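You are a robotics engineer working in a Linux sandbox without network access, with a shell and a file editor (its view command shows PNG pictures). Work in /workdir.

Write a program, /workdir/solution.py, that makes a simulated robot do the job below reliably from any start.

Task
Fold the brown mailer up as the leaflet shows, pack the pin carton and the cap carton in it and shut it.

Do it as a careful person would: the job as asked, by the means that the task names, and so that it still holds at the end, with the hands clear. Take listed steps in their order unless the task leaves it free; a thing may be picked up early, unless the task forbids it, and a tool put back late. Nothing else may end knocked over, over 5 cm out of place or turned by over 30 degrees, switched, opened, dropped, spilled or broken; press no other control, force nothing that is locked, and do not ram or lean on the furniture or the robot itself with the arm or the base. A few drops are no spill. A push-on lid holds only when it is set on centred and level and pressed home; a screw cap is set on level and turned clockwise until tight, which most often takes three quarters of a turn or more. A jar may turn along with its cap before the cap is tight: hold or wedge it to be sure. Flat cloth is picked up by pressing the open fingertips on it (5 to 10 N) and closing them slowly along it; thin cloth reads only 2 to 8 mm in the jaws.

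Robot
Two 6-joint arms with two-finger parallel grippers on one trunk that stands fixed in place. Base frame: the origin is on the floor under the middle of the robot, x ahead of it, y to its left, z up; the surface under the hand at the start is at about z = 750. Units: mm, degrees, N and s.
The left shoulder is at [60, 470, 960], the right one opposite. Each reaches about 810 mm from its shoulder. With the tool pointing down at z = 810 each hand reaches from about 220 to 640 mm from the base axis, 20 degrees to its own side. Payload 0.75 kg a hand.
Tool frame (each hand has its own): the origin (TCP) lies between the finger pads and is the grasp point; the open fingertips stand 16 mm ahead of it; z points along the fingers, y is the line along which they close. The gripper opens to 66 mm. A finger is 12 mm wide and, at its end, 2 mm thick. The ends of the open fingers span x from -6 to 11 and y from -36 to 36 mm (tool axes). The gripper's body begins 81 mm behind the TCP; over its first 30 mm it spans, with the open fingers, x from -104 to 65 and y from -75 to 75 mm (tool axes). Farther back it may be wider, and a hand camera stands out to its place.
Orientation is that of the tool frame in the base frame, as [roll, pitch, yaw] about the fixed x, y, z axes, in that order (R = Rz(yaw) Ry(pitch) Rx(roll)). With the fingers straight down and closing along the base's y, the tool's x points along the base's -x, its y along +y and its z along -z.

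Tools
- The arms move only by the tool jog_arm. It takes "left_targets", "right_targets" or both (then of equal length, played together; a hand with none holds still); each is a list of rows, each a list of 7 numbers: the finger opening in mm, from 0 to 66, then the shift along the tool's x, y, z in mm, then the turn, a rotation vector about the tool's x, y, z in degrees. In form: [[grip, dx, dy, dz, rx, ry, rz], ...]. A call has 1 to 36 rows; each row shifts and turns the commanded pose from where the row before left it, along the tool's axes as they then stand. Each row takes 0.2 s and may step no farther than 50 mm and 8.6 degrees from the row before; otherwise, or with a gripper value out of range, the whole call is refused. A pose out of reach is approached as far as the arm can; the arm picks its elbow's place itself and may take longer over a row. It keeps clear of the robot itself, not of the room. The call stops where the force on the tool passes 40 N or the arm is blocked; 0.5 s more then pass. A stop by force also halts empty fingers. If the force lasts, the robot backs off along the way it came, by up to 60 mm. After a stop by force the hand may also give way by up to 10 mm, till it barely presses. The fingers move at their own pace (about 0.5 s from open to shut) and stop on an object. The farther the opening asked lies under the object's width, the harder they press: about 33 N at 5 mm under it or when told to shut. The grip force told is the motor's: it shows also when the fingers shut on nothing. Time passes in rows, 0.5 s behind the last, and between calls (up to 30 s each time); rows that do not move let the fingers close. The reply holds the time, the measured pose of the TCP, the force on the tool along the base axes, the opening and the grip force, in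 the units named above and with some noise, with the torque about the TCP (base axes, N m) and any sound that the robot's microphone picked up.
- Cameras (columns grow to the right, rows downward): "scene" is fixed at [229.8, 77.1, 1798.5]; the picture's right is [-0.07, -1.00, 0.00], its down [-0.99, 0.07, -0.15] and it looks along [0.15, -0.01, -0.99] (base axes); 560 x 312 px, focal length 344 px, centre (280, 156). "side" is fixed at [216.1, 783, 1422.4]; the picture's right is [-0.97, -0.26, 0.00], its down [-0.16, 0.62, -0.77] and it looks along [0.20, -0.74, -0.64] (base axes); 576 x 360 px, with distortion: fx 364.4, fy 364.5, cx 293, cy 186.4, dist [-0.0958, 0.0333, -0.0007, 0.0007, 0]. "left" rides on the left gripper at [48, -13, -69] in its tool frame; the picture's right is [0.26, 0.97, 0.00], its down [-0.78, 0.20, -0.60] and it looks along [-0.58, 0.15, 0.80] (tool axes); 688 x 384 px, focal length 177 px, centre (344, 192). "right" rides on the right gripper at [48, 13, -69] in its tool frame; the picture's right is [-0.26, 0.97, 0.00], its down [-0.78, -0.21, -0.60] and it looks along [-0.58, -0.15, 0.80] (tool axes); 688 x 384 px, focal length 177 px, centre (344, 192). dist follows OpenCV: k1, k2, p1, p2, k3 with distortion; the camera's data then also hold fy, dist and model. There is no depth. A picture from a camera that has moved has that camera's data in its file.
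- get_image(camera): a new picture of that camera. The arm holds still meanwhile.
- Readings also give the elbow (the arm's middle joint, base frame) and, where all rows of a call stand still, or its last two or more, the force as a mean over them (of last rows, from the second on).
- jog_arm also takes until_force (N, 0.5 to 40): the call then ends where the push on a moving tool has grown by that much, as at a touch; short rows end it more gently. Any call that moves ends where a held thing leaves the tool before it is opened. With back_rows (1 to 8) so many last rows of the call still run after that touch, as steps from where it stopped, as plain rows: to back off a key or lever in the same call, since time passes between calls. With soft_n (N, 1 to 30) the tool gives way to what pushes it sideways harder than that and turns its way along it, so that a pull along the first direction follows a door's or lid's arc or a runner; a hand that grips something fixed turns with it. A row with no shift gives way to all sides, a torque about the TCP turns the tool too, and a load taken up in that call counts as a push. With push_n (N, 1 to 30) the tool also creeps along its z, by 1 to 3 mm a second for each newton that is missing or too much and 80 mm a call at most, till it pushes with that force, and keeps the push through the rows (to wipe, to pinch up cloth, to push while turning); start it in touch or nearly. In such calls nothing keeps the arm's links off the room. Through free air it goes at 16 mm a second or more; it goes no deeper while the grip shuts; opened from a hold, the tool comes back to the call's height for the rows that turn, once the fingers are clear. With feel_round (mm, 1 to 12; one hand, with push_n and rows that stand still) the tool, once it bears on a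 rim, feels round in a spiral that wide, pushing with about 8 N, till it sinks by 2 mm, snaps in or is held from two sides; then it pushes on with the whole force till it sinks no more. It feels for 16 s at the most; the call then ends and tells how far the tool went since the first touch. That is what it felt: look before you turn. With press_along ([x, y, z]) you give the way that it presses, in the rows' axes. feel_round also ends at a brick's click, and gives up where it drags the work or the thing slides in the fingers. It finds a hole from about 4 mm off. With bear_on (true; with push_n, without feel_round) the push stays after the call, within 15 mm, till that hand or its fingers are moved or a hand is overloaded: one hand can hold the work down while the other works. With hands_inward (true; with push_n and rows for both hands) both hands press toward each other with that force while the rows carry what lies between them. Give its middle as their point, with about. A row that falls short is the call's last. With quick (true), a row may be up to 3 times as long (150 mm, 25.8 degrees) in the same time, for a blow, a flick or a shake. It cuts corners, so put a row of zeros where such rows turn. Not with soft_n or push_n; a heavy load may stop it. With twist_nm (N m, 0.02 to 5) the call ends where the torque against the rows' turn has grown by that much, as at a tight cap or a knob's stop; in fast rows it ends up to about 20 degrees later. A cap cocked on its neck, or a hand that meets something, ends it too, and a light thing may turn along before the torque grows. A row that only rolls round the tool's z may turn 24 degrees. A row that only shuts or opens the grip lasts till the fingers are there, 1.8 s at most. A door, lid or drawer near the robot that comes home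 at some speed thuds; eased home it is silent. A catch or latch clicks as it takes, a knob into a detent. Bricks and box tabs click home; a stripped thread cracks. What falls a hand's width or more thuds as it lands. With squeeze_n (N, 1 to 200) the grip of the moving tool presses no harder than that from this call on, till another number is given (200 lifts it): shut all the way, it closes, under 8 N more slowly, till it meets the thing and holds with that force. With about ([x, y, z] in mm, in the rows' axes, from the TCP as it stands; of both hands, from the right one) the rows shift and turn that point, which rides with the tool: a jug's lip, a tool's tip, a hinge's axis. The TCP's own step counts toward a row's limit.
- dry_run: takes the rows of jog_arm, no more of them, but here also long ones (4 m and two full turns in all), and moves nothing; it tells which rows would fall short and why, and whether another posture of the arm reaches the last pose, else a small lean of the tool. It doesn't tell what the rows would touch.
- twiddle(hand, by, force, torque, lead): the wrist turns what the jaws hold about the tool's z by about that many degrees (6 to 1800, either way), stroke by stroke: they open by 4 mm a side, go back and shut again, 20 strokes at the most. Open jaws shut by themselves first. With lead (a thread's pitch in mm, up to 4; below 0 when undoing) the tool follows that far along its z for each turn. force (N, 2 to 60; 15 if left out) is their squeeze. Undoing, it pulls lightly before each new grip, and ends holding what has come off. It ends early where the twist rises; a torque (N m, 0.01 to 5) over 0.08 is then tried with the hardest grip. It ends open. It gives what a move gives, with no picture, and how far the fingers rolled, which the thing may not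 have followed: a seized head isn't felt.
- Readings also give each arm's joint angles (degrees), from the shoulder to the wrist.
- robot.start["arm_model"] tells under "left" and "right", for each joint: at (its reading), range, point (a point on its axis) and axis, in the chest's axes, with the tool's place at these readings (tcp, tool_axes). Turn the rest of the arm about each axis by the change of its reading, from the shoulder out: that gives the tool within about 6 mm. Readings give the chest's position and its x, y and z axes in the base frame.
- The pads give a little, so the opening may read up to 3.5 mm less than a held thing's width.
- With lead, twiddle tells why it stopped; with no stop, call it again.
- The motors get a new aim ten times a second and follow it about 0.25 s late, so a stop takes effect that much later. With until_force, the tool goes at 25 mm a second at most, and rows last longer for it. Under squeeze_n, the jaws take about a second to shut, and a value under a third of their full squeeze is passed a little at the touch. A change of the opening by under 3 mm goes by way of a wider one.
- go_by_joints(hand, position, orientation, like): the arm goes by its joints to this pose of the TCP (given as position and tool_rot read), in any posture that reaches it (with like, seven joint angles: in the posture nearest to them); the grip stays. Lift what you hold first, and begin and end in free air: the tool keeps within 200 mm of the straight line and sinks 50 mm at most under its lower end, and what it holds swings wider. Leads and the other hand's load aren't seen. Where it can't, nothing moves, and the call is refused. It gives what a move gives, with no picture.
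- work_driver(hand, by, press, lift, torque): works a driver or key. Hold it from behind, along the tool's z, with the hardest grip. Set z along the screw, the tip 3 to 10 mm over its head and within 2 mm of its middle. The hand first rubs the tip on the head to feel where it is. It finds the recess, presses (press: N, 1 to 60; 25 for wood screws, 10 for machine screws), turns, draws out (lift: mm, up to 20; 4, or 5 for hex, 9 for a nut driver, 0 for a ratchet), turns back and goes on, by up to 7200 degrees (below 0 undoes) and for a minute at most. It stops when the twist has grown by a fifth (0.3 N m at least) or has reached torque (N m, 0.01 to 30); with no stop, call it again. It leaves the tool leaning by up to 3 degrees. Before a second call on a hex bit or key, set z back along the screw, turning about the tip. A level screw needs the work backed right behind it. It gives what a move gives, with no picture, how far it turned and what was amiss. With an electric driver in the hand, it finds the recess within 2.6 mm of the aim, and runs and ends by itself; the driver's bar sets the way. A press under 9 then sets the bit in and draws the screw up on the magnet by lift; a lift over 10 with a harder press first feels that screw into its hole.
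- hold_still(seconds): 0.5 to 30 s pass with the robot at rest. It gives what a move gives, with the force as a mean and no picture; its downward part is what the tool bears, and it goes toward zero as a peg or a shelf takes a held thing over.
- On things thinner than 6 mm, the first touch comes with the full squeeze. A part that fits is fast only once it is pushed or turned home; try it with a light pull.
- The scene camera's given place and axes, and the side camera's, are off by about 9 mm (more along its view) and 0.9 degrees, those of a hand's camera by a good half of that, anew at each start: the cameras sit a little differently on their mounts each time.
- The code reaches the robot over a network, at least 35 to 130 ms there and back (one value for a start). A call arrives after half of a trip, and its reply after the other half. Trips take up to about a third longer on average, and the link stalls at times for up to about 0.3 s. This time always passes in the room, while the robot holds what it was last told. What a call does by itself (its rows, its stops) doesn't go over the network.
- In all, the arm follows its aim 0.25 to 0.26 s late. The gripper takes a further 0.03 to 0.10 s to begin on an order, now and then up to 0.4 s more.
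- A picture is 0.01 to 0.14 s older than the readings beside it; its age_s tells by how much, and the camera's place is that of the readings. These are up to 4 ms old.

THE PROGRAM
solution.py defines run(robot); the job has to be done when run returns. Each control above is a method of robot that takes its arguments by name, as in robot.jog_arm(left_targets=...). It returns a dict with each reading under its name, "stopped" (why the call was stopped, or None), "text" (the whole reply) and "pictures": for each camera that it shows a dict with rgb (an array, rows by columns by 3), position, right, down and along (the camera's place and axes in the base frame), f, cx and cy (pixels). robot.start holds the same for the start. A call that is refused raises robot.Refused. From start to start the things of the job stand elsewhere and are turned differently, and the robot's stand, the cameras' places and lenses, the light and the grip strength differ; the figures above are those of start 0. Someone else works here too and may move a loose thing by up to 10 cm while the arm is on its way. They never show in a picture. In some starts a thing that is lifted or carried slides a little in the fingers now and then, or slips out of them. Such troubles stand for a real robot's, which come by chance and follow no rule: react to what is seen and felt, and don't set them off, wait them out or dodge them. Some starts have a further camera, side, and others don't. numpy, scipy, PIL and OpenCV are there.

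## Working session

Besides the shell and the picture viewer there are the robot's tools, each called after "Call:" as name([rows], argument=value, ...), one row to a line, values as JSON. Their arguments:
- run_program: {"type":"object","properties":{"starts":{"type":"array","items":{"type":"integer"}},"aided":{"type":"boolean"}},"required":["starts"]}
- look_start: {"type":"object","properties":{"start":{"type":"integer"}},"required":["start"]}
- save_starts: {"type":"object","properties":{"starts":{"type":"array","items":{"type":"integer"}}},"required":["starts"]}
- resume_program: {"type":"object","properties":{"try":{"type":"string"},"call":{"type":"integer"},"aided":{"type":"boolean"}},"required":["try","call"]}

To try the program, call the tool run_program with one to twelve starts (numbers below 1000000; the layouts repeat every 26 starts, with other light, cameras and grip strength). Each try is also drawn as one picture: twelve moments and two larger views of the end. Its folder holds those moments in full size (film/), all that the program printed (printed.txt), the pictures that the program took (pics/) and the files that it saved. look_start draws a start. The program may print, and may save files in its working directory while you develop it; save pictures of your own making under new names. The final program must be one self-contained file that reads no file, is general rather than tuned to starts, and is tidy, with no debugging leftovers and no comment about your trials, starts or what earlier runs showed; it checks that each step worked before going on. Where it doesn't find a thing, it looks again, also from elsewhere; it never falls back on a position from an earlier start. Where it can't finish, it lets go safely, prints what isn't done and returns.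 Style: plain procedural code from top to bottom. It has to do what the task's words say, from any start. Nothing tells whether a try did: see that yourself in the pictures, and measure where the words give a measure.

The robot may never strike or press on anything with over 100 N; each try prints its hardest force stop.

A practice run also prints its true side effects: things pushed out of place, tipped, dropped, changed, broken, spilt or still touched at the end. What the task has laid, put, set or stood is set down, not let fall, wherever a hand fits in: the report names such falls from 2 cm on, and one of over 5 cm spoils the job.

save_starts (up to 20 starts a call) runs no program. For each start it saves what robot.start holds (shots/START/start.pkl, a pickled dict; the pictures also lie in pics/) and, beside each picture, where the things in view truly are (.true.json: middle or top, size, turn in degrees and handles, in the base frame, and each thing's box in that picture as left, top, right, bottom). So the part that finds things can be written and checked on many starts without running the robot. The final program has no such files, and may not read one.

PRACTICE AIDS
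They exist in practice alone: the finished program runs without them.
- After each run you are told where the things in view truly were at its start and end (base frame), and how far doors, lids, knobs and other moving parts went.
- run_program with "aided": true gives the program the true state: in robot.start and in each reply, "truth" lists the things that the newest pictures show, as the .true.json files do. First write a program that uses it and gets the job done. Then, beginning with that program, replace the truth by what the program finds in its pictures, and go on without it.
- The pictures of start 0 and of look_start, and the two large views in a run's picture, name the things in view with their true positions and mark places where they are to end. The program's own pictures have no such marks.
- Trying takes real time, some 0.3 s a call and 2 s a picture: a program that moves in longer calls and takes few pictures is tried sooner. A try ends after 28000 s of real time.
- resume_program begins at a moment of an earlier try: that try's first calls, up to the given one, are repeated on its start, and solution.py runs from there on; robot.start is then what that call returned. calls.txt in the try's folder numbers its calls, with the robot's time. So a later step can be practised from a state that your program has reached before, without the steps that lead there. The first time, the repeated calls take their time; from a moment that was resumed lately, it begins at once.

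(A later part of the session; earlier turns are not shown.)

Call:
resume_program(try="033_start5", call=63, aided=true)

```text
start 5: the program ran to its end; ended at 232 s after 32 calls; force stops 0; side effects: sample mailer is still touched; picture: runs/034_start5/film.png
truly, at the start (base frame, mm): brown mailer middle [347.0, 13.0, 751.0], turned -97.0 degrees; pin carton middle [307.0, 330.0, 758.0], turned -135.0 degrees; brown mailer inside top [351.0, 13.0, 753.0], turned -97.0 degrees; cap carton middle [402.0, -326.0, 759.0], turned 80.0 degrees; brown mailer right inner wall middle [324.0, -168.0, 751.0], turned to -0.0 degrees (shut 90.0, open 0.0); brown mailer right wall top middle [328.0, -136.0, 751.0], turned to -0.0 degrees (shut 90.0, open 0.0); brown mailer left outer wall middle [363.0, 130.0, 751.0], turned to -0.0 degrees (shut 90.0, open 0.0); brown mailer right back ear middle [412.0, -103.0, 751.0], turned to 0.0 degrees (shut 90.0, open 0.0); brown mailer left front ear middle [282.0, 130.0, 751.0], turned to -0.0 degrees (shut 90.0, open 0.0); brown mailer right outer wall middle [332.0, -104.0, 751.0], turned to -0.0 degrees (shut 90.0, open 0.0); brown mailer left wall top middle [367.0, 163.0, 751.0], turned to -0.0 degrees (shut 90.0, open 0.0); brown mailer left inner wall middle [371.0, 195.0, 751.0], turned to -0.0 degrees (shut 90.0, open 0.0); brown mailer left back ear middle [440.0, 110.0, 751.0], turned to 0.0 degrees (shut 90.0, open 0.0); brown mailer right lid wing middle [494.0, -105.0, 751.0], turned to 0.0 degrees (shut 90.0, open 0.0); brown mailer front wall middle [267.0, 24.0, 751.0], turned to 0.0 degrees (shut 90.0, open 0.0); brown mailer right front ear middle [255.0, -83.0, 751.0], turned to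 -0.0 degrees (shut 90.0, open 0.0)
truly, at the end (base frame, mm): brown mailer middle [395.0, 4.0, 751.0], turned -88.0 degrees; pin carton middle [307.0, 330.0, 758.0], turned -135.0 degrees; brown mailer inside top [399.0, 5.0, 753.0], turned -88.0 degrees; cap carton middle [402.0, -326.0, 759.0], turned 80.0 degrees; brown mailer left outer wall middle [391.0, 122.0, 752.0], turned to 0.8 degrees (shut 90.0, open 0.0); brown mailer left back ear middle [450.0, 114.0, 779.0], turned to -0.0 degrees (shut 90.0, open 0.0); brown mailer front wall middle [332.0, 2.0, 778.0], turned to 67.3 degrees (shut 90.0, open 0.0); brown mailer left wall top middle [390.0, 155.0, 752.0], turned to 0.9 degrees (shut 90.0, open 0.0); brown mailer right front ear middle [342.0, -104.0, 780.0], turned to 16.0 degrees (shut 90.0, open 0.0); brown mailer left front ear middle [329.0, 110.0, 777.0], turned to -1.4 degrees (shut 90.0, open 0.0); brown mailer left inner wall middle [389.0, 187.0, 753.0], turned to -0.0 degrees (shut 90.0, open 0.0); brown mailer back wall middle [454.0, 6.0, 780.0], turned to 75.7 degrees (shut 90.0, open 0.0); brown mailer left lid wing middle [470.0, 105.0, 857.0], turned to 0.2 degrees (shut 90.0, open 0.0); brown mailer right outer wall middle [399.0, -114.0, 752.0], turned to 0.1 degrees (shut 90.0, open 0.0); brown mailer right wall top middle [400.0, -146.0, 752.0], turned to 1.1 degrees (shut 90.0, open 0.0); brown mailer lid middle [473.0, 7.0, 857.0], turned to 0.3 degrees (shut 90.0, open 0.0)
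truly, parts that move: brown mailer right inner wall turns from 90 (shut) to 0 (open) degrees: -0 at the start, -0.3 to 1.3 on the way, 1.2 at the end; brown mailer right wall top turns from 90 (shut) to 0 (open) degrees: -0 at the start, -0.3 to 2.6 on the way, 1.1 at the end; brown mailer left outer wall turns from 90 (shut) to 0 (open) degrees: -0 at the start, -0.2 to 2.6 on the way, 0.8 at the end; brown mailer right back ear turns from 90 (shut) to 0 (open) degrees: 0 at the start, -1 to 0 on the way, -0.9 at the end; brown mailer left front ear turns from 90 (shut) to 0 (open) degrees: -0 at the start, -3 to 1.2 on the way, -1.4 at the end; brown mailer right outer wall turns from 90 (shut) to 0 (open) degrees: -0 at the start, -7.4 to 0.3 on the way, 0.1 at the end; brown mailer left wall top turns from 90 (shut) to 0 (open) degrees: -0 at the start, -0 to 2.1 on the way, 0.9 at the end; brown mailer left inner wall turns from 90 (shut) to 0 (open) degrees: -0 at the start, -0 to -0 on the way, -0 at the end
63 true [-2 0 1 y0] Lfe=1 b=76
69 down r(-119 27 0) e(-0.9 -1.2 -1.0) F(0 1 3) [-3 1 1 y1] Lfe=1 b=76
70 edge r(-111 27 -0) e(0.7 -1.4 -0.1) F(-9 -1 2) [-2 1 1 y1] Lfe=1 b=76
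72 peel r(-56 18 45) e(36.0 -10.1 0.3) F(-0 -1 0) [1 0 1 y3] b=76 f=6
74 set r(-116 29 45) e(-1.8 1.3 -1.1) F(2 3 -1) [1 0 1 y3] b=76 f=6
76 low r(-121 30 5) e(-0.8 1.5 -0.1) F(1 2 0) [1 0 1 y3] b=76 f=6
77 44 r(-101 28 26) e(-16.1 0.4 -8.0) F(-4 4 -2) g66.1 [2 0 2 y4] b=76 f=28
78 140 r(-18 32 33) e(-4.6 3.7 5.1) F(-3 -3 4) [3 -1 1 y4] Lfe=-3 Rfe=-3 b=76 f=136
80 front r(-91 12 108) e(-1.4 1.6 -2.4) F(-0 5 -1) [3 -1 1 y4] Lfe=-1 Rfe=-1 b=76 f=80
81 pic scene  [3 -1 1 y4] Lfe=-1 Rfe=-1 b=76 f=80
== mark front call 81
84 140 r(-26 -79 30) e(4.7 -15.1 -4.1) F(-3 -10 1) [13 7 5 y7 t2] Lfe=-2 Lout=3 Rfe=28 Rout=-7 Rtop=3 b=76 f=107
86 right front ear r(-33 -180 103) e(-2.2 0.2 -1.3) F(0 0 -0) [14 6 1 y7] Lfe=-1 Rfe=16 Rin=1 Rtop=1 b=76 f=80
88 140 r(29 -65 34) e(-1.2 -1.5 -0.9) F(-0 0 -0) [14 6 1 y7] Lfe=-1 Rfe=16 Rlidw=9 Rtop=1 b=76 f=80
90 right back ear r(29 -180 104) e(-2.0 0.2 -0.3) F(0 -0 0) [14 6 1 y7] Lfe=-1 Rfe=16 Rin=1 Rlidw=9 Rtop=1 b=76 f=80
91 pic scene  [14 6 1 y7] Lfe=-1 Rfe=16 Rin=1 Rlidw=9 Rtop=1 b=76 f=80
== mark rears call 91
TROUBLE the right hand was stopped: stopped in row 2 (right hand): the held thing left the tool; the commanded pose is now the measured one
95  [13 5 1 y7] Lfe=-1 Rfe=16 Rtop=1 b=76 f=67
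```

```bash
cd /workdir && ls && cat mk.sh && wc -l src/*.py tools/*.py && nproc && free -g
```

```text
__pycache__
mk.sh
pics
runs
shots
solution.py
src
start0
tools
view
#!/bin/bash
cat /workdir/src/[a-y]_*.py /workdir/src/z_dev.py - > /workdir/solution.py; python3 -m py_compile /workdir/solution.py
  216 src/a_core.py
  280 src/b_see.py
  184 src/c_fold.py
   59 src/z_dev.py
   12 tools/cal1.py
   34 tools/cal2.py
   14 tools/cal3.py
   18 tools/cal4.py
   69 tools/clear.py
   18 tools/geo.py
   68 tools/lib0.py
  141 tools/lib1.py
   56 tools/mock.py
   12 tools/mont.py
   17 tools/shape.py
   16 tools/t1.py
   26 tools/t2.py
   13 tools/t3.py
    5 tools/t4.py
    9 tools/t5.py
   15 tools/t6.py
   19 tools/v.py
   84 tools/vis.py
 1385 total
2
               total        used        free      shared  buff/cache   available
Mem:               3           0           3           0           0           3
Swap:              0           0           0
```

```bash
cd /workdir && cat src/a_core.py src/b_see.py
```

```text
import numpy as np
import cv2
from scipy.ndimage import map_coordinates
from scipy.optimize import least_squares
from scipy.spatial.transform import Rotation

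# ---------------------------------------------------------------- the arms

TABLE = 750.0
UPPER_ARM, FOREARM, HAND = 305.9, 300.0, 199.8
SIDE = {'left': 1, 'right': -1}
OTHER = {'left': 'right', 'right': 'left'}
GIVE = np.array([1.2, 0.22, 0.23, 4.0, 1.2, 4.0])           # degrees a joint yields per N m
UP = np.array([0.0, 0.0, 1.0])
STATE = {}


class Trouble(Exception):
    """A step did not work."""


def turn(vector):
    return Rotation.from_rotvec(np.array(vector, float), degrees=True).as_matrix()


def turn_of(matrix):
    return Rotation.from_matrix(matrix).as_rotvec(degrees=True)


def heading(degrees):
    return np.array([np.cos(np.radians(degrees)), np.sin(np.radians(degrees)), 0.0])


def shoulder(hand):
    return np.array([60.0, 470.0 * SIDE[hand], 960.0])


def forward(hand, q):
    """TCP pose at the joint angles q, with a point on each joint's axis and the axis itself."""
    waist = turn([0, 0, q[0]])
    elbow = shoulder(hand) + UPPER_ARM * (waist @ turn([0, q[1] + 11.31 - 90, 0]))[:, 0]
    fore = waist @ turn([0, q[1] + q[2] - 90, 0])
    wrist = elbow + FOREARM * fore[:, 0]
    rolled = fore @ turn([q[3], 0, 0])
    end = rolled @ turn([0, q[4], 0]) @ turn([q[5], 0, 0])
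    points = np.array([shoulder(hand), shoulder(hand), elbow, wrist, wrist, wrist])
    axes = np.array([UP, waist[:, 1], waist[:, 1], fore[:, 0], rolled[:, 1], end[:, 0]])
    return wrist + HAND * end[:, 0], np.stack([-end[:, 2], end[:, 1], end[:, 0]], 1), points, axes


def inverse(hand, position, rotation):
    """Joint angles for a TCP pose, elbow up and wrist bent down."""
    wrist = position - HAND * rotation[:, 2] - shoulder(hand)
    reach = min(np.linalg.norm(wrist), UPPER_ARM + FOREARM - 0.01)
    rise = np.degrees(np.arctan2(wrist[2], np.hypot(wrist[0], wrist[1])))
    upper = rise + np.degrees(np.arccos((UPPER_ARM ** 2 + reach ** 2 - FOREARM ** 2) / (2 * UPPER_ARM * reach)))
    lower = rise - np.degrees(np.arccos((FOREARM ** 2 + reach ** 2 - UPPER_ARM ** 2) / (2 * FOREARM * reach)))
    waist = np.degrees(np.arctan2(wrist[1], wrist[0]))
    m = (turn([0, 0, waist]) @ turn([0, -lower, 0])).T @ np.stack([rotation[:, 2], rotation[:, 1], -rotation[:, 0]], 1)
    bends = np.degrees([np.arctan2(m[1, 0], -m[2, 0]), np.arccos(np.clip(m[0, 0], -1, 1)), np.arctan2(m[0, 1], m[0, 2])])
    return np.array([waist, 90 - 11.31 - upper, upper + 11.31 - lower, *bends])


def slack(hand, q):
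    """How far each joint sags from its aim under the arm's weight, and how far it trails when moving, in degrees."""
    position, _, points, axes = forward(hand, q)
    elbow, wrist = points[2], points[3]
    weights = [(7.8, (points[0] + elbow) / 2), (7.4, (elbow + wrist) / 2), (7.8, (wrist + position) / 2 - 15 * axes[5])]
    at_shoulder, at_elbow = (sum(weight * np.cross(UP, centre - points[joint]) @ axes[joint] / 1000
                                 for weight, centre in weights[joint - 1:]) for joint in (1, 2))
    return (np.array([0, 0.171 * at_shoulder, 0.15 * at_elbow, 0, 0.05, 0]),
            np.array([0.25, 0.1 * at_shoulder, 0.15 * at_elbow, 0.12, 0.12, 0.3]))


def comfortable(q):
    return q[1] < 68 and 22 < q[2] < 172 and abs(q[3]) < 168 and 10 < q[4] < 120 and abs(q[5]) < 168


def read_pose(hand):
    reply = STATE['reply']
    return np.array(reply[hand + '_position']), Rotation.from_euler('xyz', reply[hand + '_tool_rot'], degrees=True).as_matrix()


def true_joints(hand):
    return inverse(hand, *read_pose(hand)) + STATE[hand]['offsets']


def to_base(point):
    x, y, yaw = STATE['box']
    return np.array([x, y, TABLE]) + turn([0, 0, yaw]) @ np.array(point, float)


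def to_box(point):
    x, y, yaw = STATE['box']
    return turn([0, 0, -yaw]) @ (np.array(point, float) - [x, y, TABLE])


def box_axes():
    return turn([0, 0, STATE['box'][2]])


def tilted(towards, lean, camera=180):
    """Tool orientation in the mailer's axes: camera towards one heading, then the body leaning towards another."""
    x = heading(camera)
    return turn(lean * heading(towards + 90)) @ np.stack([x, np.cross(x, UP), -UP], 1)


def fingertip(finger, grip):
    """The end of one finger (finger is +1 or -1 along the tool's y), or the point between both (0), in tool axes."""
    return np.array([3.0, finger * (grip / 2 + 1), 16.0])


def where(hand, finger=0):
    """Where a fingertip is now, in the mailer's frame."""
    position, rotation = forward(hand, true_joints(hand))[:2]
    return to_box(position + rotation @ fingertip(finger, STATE['reply'][hand + '_grip_width']))


def felt(hand):
    return box_axes().T @ np.array(STATE['reply'][hand + '_ft_force'])


def jump(hand, point, rotation, finger=0):
    """Go by the joints, through free air, to put a fingertip at a point of the mailer's frame."""
    arm = STATE[hand]
    rotation = box_axes() @ rotation
    position = to_base(point) - rotation @ fingertip(finger, arm['grip'])
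    q = inverse(hand, position, rotation)
    DEVHOOK(hand, q, None)
    q = q - arm['offsets'] - slack(hand, q)[0]
    aim = forward(hand, q)[:2]
    flip = -SIDE[hand]
    STATE['reply'] = STATE['robot'].go_by_joints(
        hand=hand, position=aim[0].tolist(), orientation=Rotation.from_matrix(aim[1]).as_euler('xyz', degrees=True).tolist(),
        like=[float(v) for v in (flip * q[0], q[1], 0, q[2], flip * q[3], q[4], flip * q[5])])
    arm.update(aim=aim, goal=(position, rotation), push=np.zeros(3))
    if STATE['reply']['stopped']:
        stopped(hand)


def stopped(hand):
    """After a stop the robot aims at where its hands are."""
    for each in SIDE:
        STATE[each].update(aim=read_pose(each), goal=forward(each, true_joints(each))[:2], push=np.zeros(3))
    raise Trouble('the %s hand was stopped: %s' % (hand, STATE['reply']['stopped']))


def way(point=None, rotation=None, grip=None, push=None):
    """A waypoint in the mailer's frame; what is left out stays as it was. push is the force to exert there."""
    return point, rotation, grip, push


def move(hand, ways, finger=0, pace=20.0):
    """Lead a fingertip through the waypoints, pace mm a row, making up for the joints' sag, friction and give."""
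    arm = STATE[hand]
    position, rotation = arm['goal']
    grip, push = arm['grip'], arm['push']
    stations = []
    for point, new_rotation, new_grip, new_push in ways:
        start = position + rotation @ fingertip(finger, grip)
        shift = np.zeros(3) if point is None else to_base(point) - start
        twist = np.zeros(3) if new_rotation is None else turn_of(box_axes() @ new_rotation @ rotation.T)
        widen = 0 if new_grip is None else new_grip - grip
        more = np.zeros(3) if new_push is None else box_axes() @ np.array(new_push, float) - push
        count = int(np.ceil(max(np.linalg.norm(shift) / pace, np.linalg.norm(twist) / min(6, pace / 1.5),
                                np.linalg.norm(more) / 4, abs(widen) / (pace if finger else 30), 0.1)))
        for share in np.arange(1, count + 1) / count:
            turned = turn(share * twist) @ rotation
            tip = start + share * shift
            stations.append((tip - turned @ fingertip(finger, grip + share * widen), turned, grip + share * widen, push + share * more, tip))
        position, rotation, grip, push = stations[-1][:4]
    DEVHOOK(hand, stations, finger)
    before = true_joints(hand)
    last = inverse(hand, *arm['goal'])
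    drive = np.zeros(6)
    aims = []
    for position, rotation, grip, push, tip in stations:
        q = inverse(hand, position, rotation)
        if not comfortable(q):
            raise Trouble('the %s hand cannot reach there' % hand)
        points, axes = forward(hand, q)[2:]
        drive = np.clip(drive + (q - (last if arm['push'].any() else before)) / 0.12, -1, 1)
        sag, trail = slack(hand, q)
        rest = q - arm['offsets'] - sag + GIVE * (np.cross(tip - points, push) * axes).sum(1) / 1000
        aims.append((rest + drive * trail, grip))
        before = last = q
    aims += [aims[-1], (rest, grip)]
    rows = []
    aim = arm['aim']
    for q, opening in aims:
        target = forward(hand, q)[:2]
        shift, twist = target[0] - aim[0], turn_of(aim[1].T @ target[1])
        parts = int(max(np.linalg.norm(shift) / 48, np.linalg.norm(twist) / 8.4)) + 1
        for part in range(parts):
            rows.append([float(v) for v in (opening, *((aim[1] @ turn(twist * part / parts)).T @ shift / parts), *(twist / parts))])
        aim = target
    free = not push.any() and not arm['push'].any()
    arm.update(aim=aim, goal=(position, rotation), grip=grip, push=push)
    for start in range(0, len(rows), 36):
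        STATE['reply'] = STATE['robot'].jog_arm(**{hand + '_targets': rows[start:start + 36]})
        if STATE['reply']['stopped']:
            stopped(hand)
    return true_joints(hand) - before, drive


def pause(seconds):
    STATE['reply'] = STATE['robot'].hold_still(seconds=seconds)


def wake(robot):
    STATE.clear()
    STATE.update(robot=robot, reply=robot.start, box=np.zeros(3), angles={})
    for hand in SIDE:
        STATE[hand] = dict(offsets=np.zeros(6), mount=np.zeros(6), aim=read_pose(hand), goal=read_pose(hand),
                           grip=66.0, push=np.zeros(3))


# ---------------------------------------------------------------- the mailer's shape
# Its frame: the origin under the middle of the floor, a towards the lid, b to the left, z up.

CARD = 2.6
OUTLINES = {
    'floor': [(-51.5, -88.2), (51.5, -88.2), (51.5, 88.2), (-51.5, 88.2)],
    'front wall': [(-51.5, 84.8), (-110.4, 84.8), (-110.4, 9), (-104, 7), (-100.5, 0), (-104, -7), (-110.4, -9),
                   (-110.4, -84.8), (-51.5, -84.8)],
    'back wall': [(51.5, -84.8), (110.4, -84.8), (110.4, 84.8), (51.5, 84.8)],
    'lid': [(110.4, -76.9), (210, -76.9), (210, 76.9), (110.4, 76.9)],
    'tuck flap': [(210, -73), (247, -73), (258, -68), (263, -57), (263, 57), (258, 68), (247, 73), (210, 73)],
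}
HINGES = {'front wall': ('floor', 0, -51.5), 'back wall': ('floor', 0, 51.5), 'lid': ('back wall', 0, 110.4),
          'tuck flap': ('lid', 0, 210.0)}                 # parent, the axis across the crease, the crease's place
SIDE_PARTS = {
    'wing': ('lid', 76.9, [(114, 76.9), (203, 76.9), (203, 81), (186, 126), (160, 126), (140, 116), (124, 101), (114, 84)]),
    'back ear': ('back wall', 84.8, [(54.5, 84.8), (108.5, 84.8), (107, 104), (92, 130.6), (58, 130.6), (54.5, 126)]),
    'front ear': ('front wall', 84.8, [(-54.5, 84.8), (-108.5, 84.8), (-107, 104), (-92, 130.6), (-58, 130.6), (-54.5, 126)]),
    'outer wall': ('floor', 88.2, [(-51.5, 88.2), (51.5, 88.2), (51.5, 147.3), (-51.5, 147.3)]),
    'wall top': ('outer wall', 147.3, [(-48.5, 147.3), (48.5, 147.3), (48.5, 154), (-48.5, 154)]),
    'inner wall': ('wall top', 154.0, [(-48.5, 154), (48.5, 154), (46.3, 210), (10, 210), (9, 212.4),
                                       (-9, 212.4), (-10, 210), (-46.3, 210)]),
}
for _side, _sign in SIDE.items():
    for _name, (_parent, _crease, _outline) in SIDE_PARTS.items():
        OUTLINES[_side + ' ' + _name] = [(a, _sign * b) for a, b in _outline]
        HINGES[_side + ' ' + _name] = (_side + ' ' + _parent if _parent in SIDE_PARTS else _parent, 1, _sign * _crease)


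def edge_samples(outline):
    """Points along both rims of a panel, and the rim's direction at each."""
    corners = np.array(outline, float)
    points, directions = [], []
    for first, second in zip(corners, np.roll(corners, -1, 0)):
        length = np.linalg.norm(second - first)
        count = max(1, int(length / 4))
        for share in (np.arange(count) + 0.5) / count:
            for z in (0, CARD):
                points.append([*(first + share * (second - first)), z])
                directions.append([*((second - first) / length), 0])
    return np.array(points), np.array(directions)


SAMPLES = {name: edge_samples(outline) for name, outline in OUTLINES.items()}


def panel_poses(angles):
    poses = {'floor': (np.eye(3), np.zeros(3))}
    for name, (parent, across, crease) in HINGES.items():
        angle = np.radians(angles.get(name, 0.0)) * np.sign(crease)
        fold = np.eye(3)
        fold[across, across] = fold[2, 2] = np.cos(angle)
        fold[2, across], fold[across, 2] = np.sin(angle), -np.sin(angle)
        pivot = np.array([0, 0, CARD / 2])
        pivot[across] = crease
        rotation, origin = poses[parent]
        poses[name] = (rotation @ fold, origin + rotation @ (pivot - fold @ pivot))
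    return poses


def rim_points(angles, along=0.0):
    poses = panel_poses(angles)
    return np.vstack([(points + along * directions) @ poses[name][0].T + poses[name][1]
                      for name, (points, directions) in SAMPLES.items()])


# ---------------------------------------------------------------- seeing

def take(name):
    """A picture: brown is about 1 on card and 0 on the table, clear is 0 where the black robot hides the view."""
    picture = STATE['robot'].get_image(camera=name)['pictures'][name]
    return prepare(name, picture)


def prepare(name, picture):
    smooth = cv2.GaussianBlur(picture['rgb'].astype(np.float32), (0, 0), 0.7) + 6
    warmth = np.log(smooth[..., 0] / smooth[..., 2])
    light = smooth.max(2)
    counts, edges = np.histogram(warmth[light > 80], np.arange(-0.4, 1.2, 0.02))
    counts = np.convolve(counts, [1, 2, 3, 2, 1], 'same')
    grey = edges[np.argmax(np.sqrt(counts[:-18] * (counts[18:] + 0.002 * counts.max())) * (counts[:-18] + 1) ** 0.1)] + 0.01
    view = dict(name=name, brown=(warmth - grey) / 0.36, clear=(light > 50).astype(np.float32), smooth=smooth,
                axes=np.stack([picture['right'], picture['down'], picture['along']], 1), place=np.array(picture['position']),
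                lens=(picture['f'], picture['cx'] - 0.5, picture['cy'] - 0.5))
    if name in SIDE:
        place, axes = STATE[name]['camera']
        rotation = view['axes'] @ axes.T
        view['joints'] = inverse(name, view['place'] - rotation @ place, Rotation.from_matrix(rotation).as_matrix())
    return view


def camera_of(view, box, offsets=None, mount=None):
    """The camera's axes, place and lens in the frame of a mailer that lies at box = (x, y, yaw)."""
    axes, place = view['axes'], view['place']
    if view['name'] in SIDE:
        arm = STATE[view['name']]
        mount = arm['mount'] if mount is None else mount
        position, rotation = forward(view['name'], view['joints'] + (arm['offsets'] if offsets is None else offsets))[:2]
        axes, place = rotation @ arm['camera'][1] @ turn(mount[3:]), position + rotation @ (arm['camera'][0] + mount[:3])
    back = turn([0, 0, -box[2]])
    return back @ axes, back @ (place - [box[0], box[1], TABLE]), view['lens']


def nudged(camera, by):
    return turn(by[3:6]) @ camera[0], camera[1] + by[:3], camera[2]


def project(camera, points):
    axes, place, (focal, column, row) = camera
    seen = (points - place) @ axes
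    return np.array([column, row]) + focal * seen[..., :2] / np.maximum(seen[..., 2:], 8), seen[..., 2]


def sample(image, pixels):
    return map_coordinates(image, [pixels[..., 1], pixels[..., 0]], order=1)


def silhouette(camera, angles, shape):
    poses = panel_poses(angles)
    mask = np.zeros(shape, np.uint8)
    for name, outline in OUTLINES.items():
        corners = np.array(outline, float)
        rim = np.vstack([np.linspace(a, b, 4, endpoint=False) for a, b in zip(corners, np.roll(corners, -1, 0))])
        for z in (0, CARD / 2, CARD):
            pixels = project(camera, np.c_[rim, np.full(len(rim), z)] @ poses[name][0].T + poses[name][1])[0]
            cv2.fillPoly(mask, [np.round(np.clip(pixels, -4000, 4000) * 8).astype(np.int32)], 1, shift=3)
    return mask.astype(np.float32)


def rim_matches(view, camera, angles, reach):
    """Pair the model's outline with the nearest card-to-table edges of the picture, within reach pixels."""
    pixels, depth = project(camera, rim_points(angles))
    tangent = project(camera, rim_points(angles, 1.0))[0] - pixels
    normal = tangent[:, ::-1] * [1, -1] / (np.linalg.norm(tangent, axis=1, keepdims=True) + 1e-9)
    mask = silhouette(camera, angles, view['brown'].shape)
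    step = sample(mask, pixels - 1.6 * normal) - sample(mask, pixels + 1.6 * normal)
    normal *= np.where(step < 0, -1, 1)[:, None]
    outer = np.nonzero((np.abs(step) > 0.6) & (depth > 20) & (sample(mask, pixels + 5 * normal) < 0.3)
                       & (sample(mask, pixels - 4 * normal) > 0.7))[0]
    span = np.arange(-reach - 3, reach + 5)
    lines = pixels[outer, None] + span[None, :, None] * normal[outer, None]
    brown, clear = sample(view['brown'], lines), sample(view['clear'], lines) > 0.9
    k = np.arange(3, len(span) - 4)
    edge = ((brown[:, k] >= 0.5) & (brown[:, k + 1] < 0.5) & (brown[:, k - 2] > 0.65) & (brown[:, k - 2] < 1.7)
            & (brown[:, k + 3] < 0.4) & clear[:, k - 2] & clear[:, k] & clear[:, k + 1] & clear[:, k + 3])
    offset = span[k] + (brown[:, k] - 0.5) / np.maximum(brown[:, k] - brown[:, k + 1], 1e-6)
    nearest = np.argmin(np.where(edge, np.abs(offset), 1e9), 1)
    rows = np.arange(len(outer))
    found = edge[rows, nearest]
    index = outer[found]
    visible = clear[:, reach] & clear[:, reach + 6]
    return index, normal[index], pixels[index] + offset[rows, nearest][found, None] * normal[index], outer[visible]


def misses(camera, points, matches):
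    index, normal, pixels = matches[:3]
    return ((project(camera, points[index])[0] - pixels) * normal).sum(1)


def fit_outline(views, model, spread, reaches=(30, 22, 16, 11, 8, 6, 4, 3, 3)):
    """Adjust the parameters of model(x) -> (cameras, angles), each within about its spread, to the pictures' edges."""
    spread = np.array(spread, float)
    x = np.zeros(len(spread))
    for reach in reaches:
        cameras, angles = model(x * spread)
        matches = [rim_matches(view, camera, angles, reach) for view, camera in zip(views, cameras)]

        def errors(trial):
            cameras, angles = model(trial * spread)
            points = rim_points(angles)
            return np.concatenate([misses(camera, points, each) for camera, each in zip(cameras, matches)])

        error = errors(x)
        slopes = np.stack([(errors(x + 0.01 * unit) - error) * 100 for unit in np.eye(len(x))], 1)
        step, scale = np.zeros(len(x)), max(1.0, reach / 4)
        for _ in range(4):
            weights = 1 / (1 + ((error + slopes @ step) / scale) ** 2) / (3 * scale) ** 2
            information = slopes.T @ (slopes * weights[:, None]) + np.eye(len(x))
            step = -np.linalg.solve(information, slopes.T @ (weights * error) + x)
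        x = x + step
    doubt = np.sqrt(np.diag(np.linalg.inv(information))) * spread
    share = len(error) / max(40, sum(len(each[3]) for each in matches))
    return x * spread, doubt, share, matches


def plan_view(view, image, height, cell, centre, size):
    """An image laid out on a level plane of the base frame: rows run along x, columns along y."""
    steps = (np.arange(size) - size // 2) * cell
    x, y = np.meshgrid(centre[0] + steps, centre[1] + steps, indexing='ij')
    pixels, depth = project(camera_of(view, np.zeros(3)), np.stack([x, y, np.full(x.shape, height)], -1))
    return sample(image, pixels) * (depth > 20)


def find_blank(view):
    """Search a picture for the flat blank; gives (x, y, yaw) and how well it matches."""
    votes = np.where((view['brown'] > 0.5) & (view['brown'] < 1.6), 1.0, -1.0) * view['clear']
    plan = plan_view(view, votes, CARD, 4.0, (370, 0), 271).astype(np.float32)
    best = (-1e9, None)
    for yaw in range(-60, 61, 3):
        shape = np.zeros((151, 151), np.float32)
        for outline in OUTLINES.values():
            corners = np.array(outline) @ turn([0, 0, yaw])[:2, :2].T / 4 + 75
            cv2.fillPoly(shape, [np.round(corners[:, ::-1] * 8).astype(np.int32)], 1, shift=3)
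        scores = cv2.matchTemplate(plan, 1.5 * shape - 0.5 * cv2.dilate(shape, np.ones((11, 11))), cv2.TM_CCORR) / shape.sum()
        row, column = np.unravel_index(np.argmax(scores), scores.shape)
        if scores[row, column] > best[0]:
            best = (scores[row, column], np.array([370 + 4.0 * (row - 60), 4.0 * (column - 60), yaw]))
    return best[1], best[0]


def sight_blank(view):
    """The flat blank's place as one picture gives it, and that picture's edge matches; None if it is not seen well."""
    box, score = find_blank(view)
    camera = camera_of(view, box)
    _, _, share, matches = fit_outline([view], lambda x: ([nudged(camera, x)], {}), [15, 15, 12, 4, 4, 4],
                                       (40, 30, 22, 16, 11, 8, 6, 4, 3, 3))
    return (box, matches[0]) if score > 0.2 and share > 0.65 and len(matches[0][0]) > 100 else None


def solve_calibration(sightings):
    """Fit the blank's place and each arm's joint offsets and camera mount; gives each picture's mean miss."""
    spread = np.array([100, 100, 30] + [1.5, 1, 1, 4, 2, 3, 5, 5, 5, 0.6, 0.6, 0.6] * 2, float)
    start = np.r_[np.median([box for _, box, _ in sightings], 0), np.zeros(24)]
    points = rim_points({})

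    def errors(x):
        own = {'left': x[3:15], 'right': x[15:]}
        return [misses(camera_of(view, x[:3], own[view['name']][:6], own[view['name']][6:]), points, matches)
                for view, _, matches in sightings]

    x = least_squares(lambda x: np.concatenate([each / 8 for each in errors(x)] + [(x - start) / spread]), start, x_scale=spread).x
    STATE['box'] = x[:3]
    STATE['left'].update(offsets=x[3:9], mount=x[9:15])
    STATE['right'].update(offsets=x[15:21], mount=x[21:])
    return [np.abs(each).mean() for each in errors(x)]


def note_cameras():
    for hand in SIDE:
        picture = STATE['robot'].start['pictures'][hand]
        position, rotation = read_pose(hand)
        axes = np.stack([picture['right'], picture['down'], picture['along']], 1)
        STATE[hand]['camera'] = (rotation.T @ (np.array(picture['position']) - position), rotation.T @ axes)


def rest(hand):
    """Take a hand up and out to its own side."""
    box, STATE['box'] = STATE['box'], np.zeros(3)
    try:
        jump(hand, (330, 330 * SIDE[hand], 200), tilted(0, 0))
    finally:
        STATE['box'] = box


def calibrate():
    """Look at the flat blank from several postures of each arm, to learn where it lies and how the arms misread."""
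    postures = [((-60, 30, 130), 0, 0, 180), ((-30, 150, 75), 90, 45, 180), ((-30, 40, 100), 135, 35, 180),
                ((0, 120, 105), 0, 0, 90), ((0, 100, 85), 90, 40, 90)]
    guess = np.array([350.0, 0, 0])
    sightings = []
    for hand, side in SIDE.items():
        rest(OTHER[hand])
        for (a, b, z), towards, lean, camera in postures:
            STATE['box'] = np.array([np.clip(guess[0], 330, 400), side * max(side * guess[1], -20), 0])
            jump(hand, (a, side * b, z), tilted(side * towards, lean, side * camera))
            view = take(hand)
            sighting = sight_blank(view)
            if sighting:
                sightings.append((view, *sighting))
                guess = sighting[0]
    for _ in range(3):
        if min(sum(view['name'] == hand for view, _, _ in sightings) for hand in SIDE) < 4:
            return False
        miss = solve_calibration(sightings)
        if max(miss) < 1.5:
            return True
        del sightings[int(np.argmax(miss))]
    return False
```

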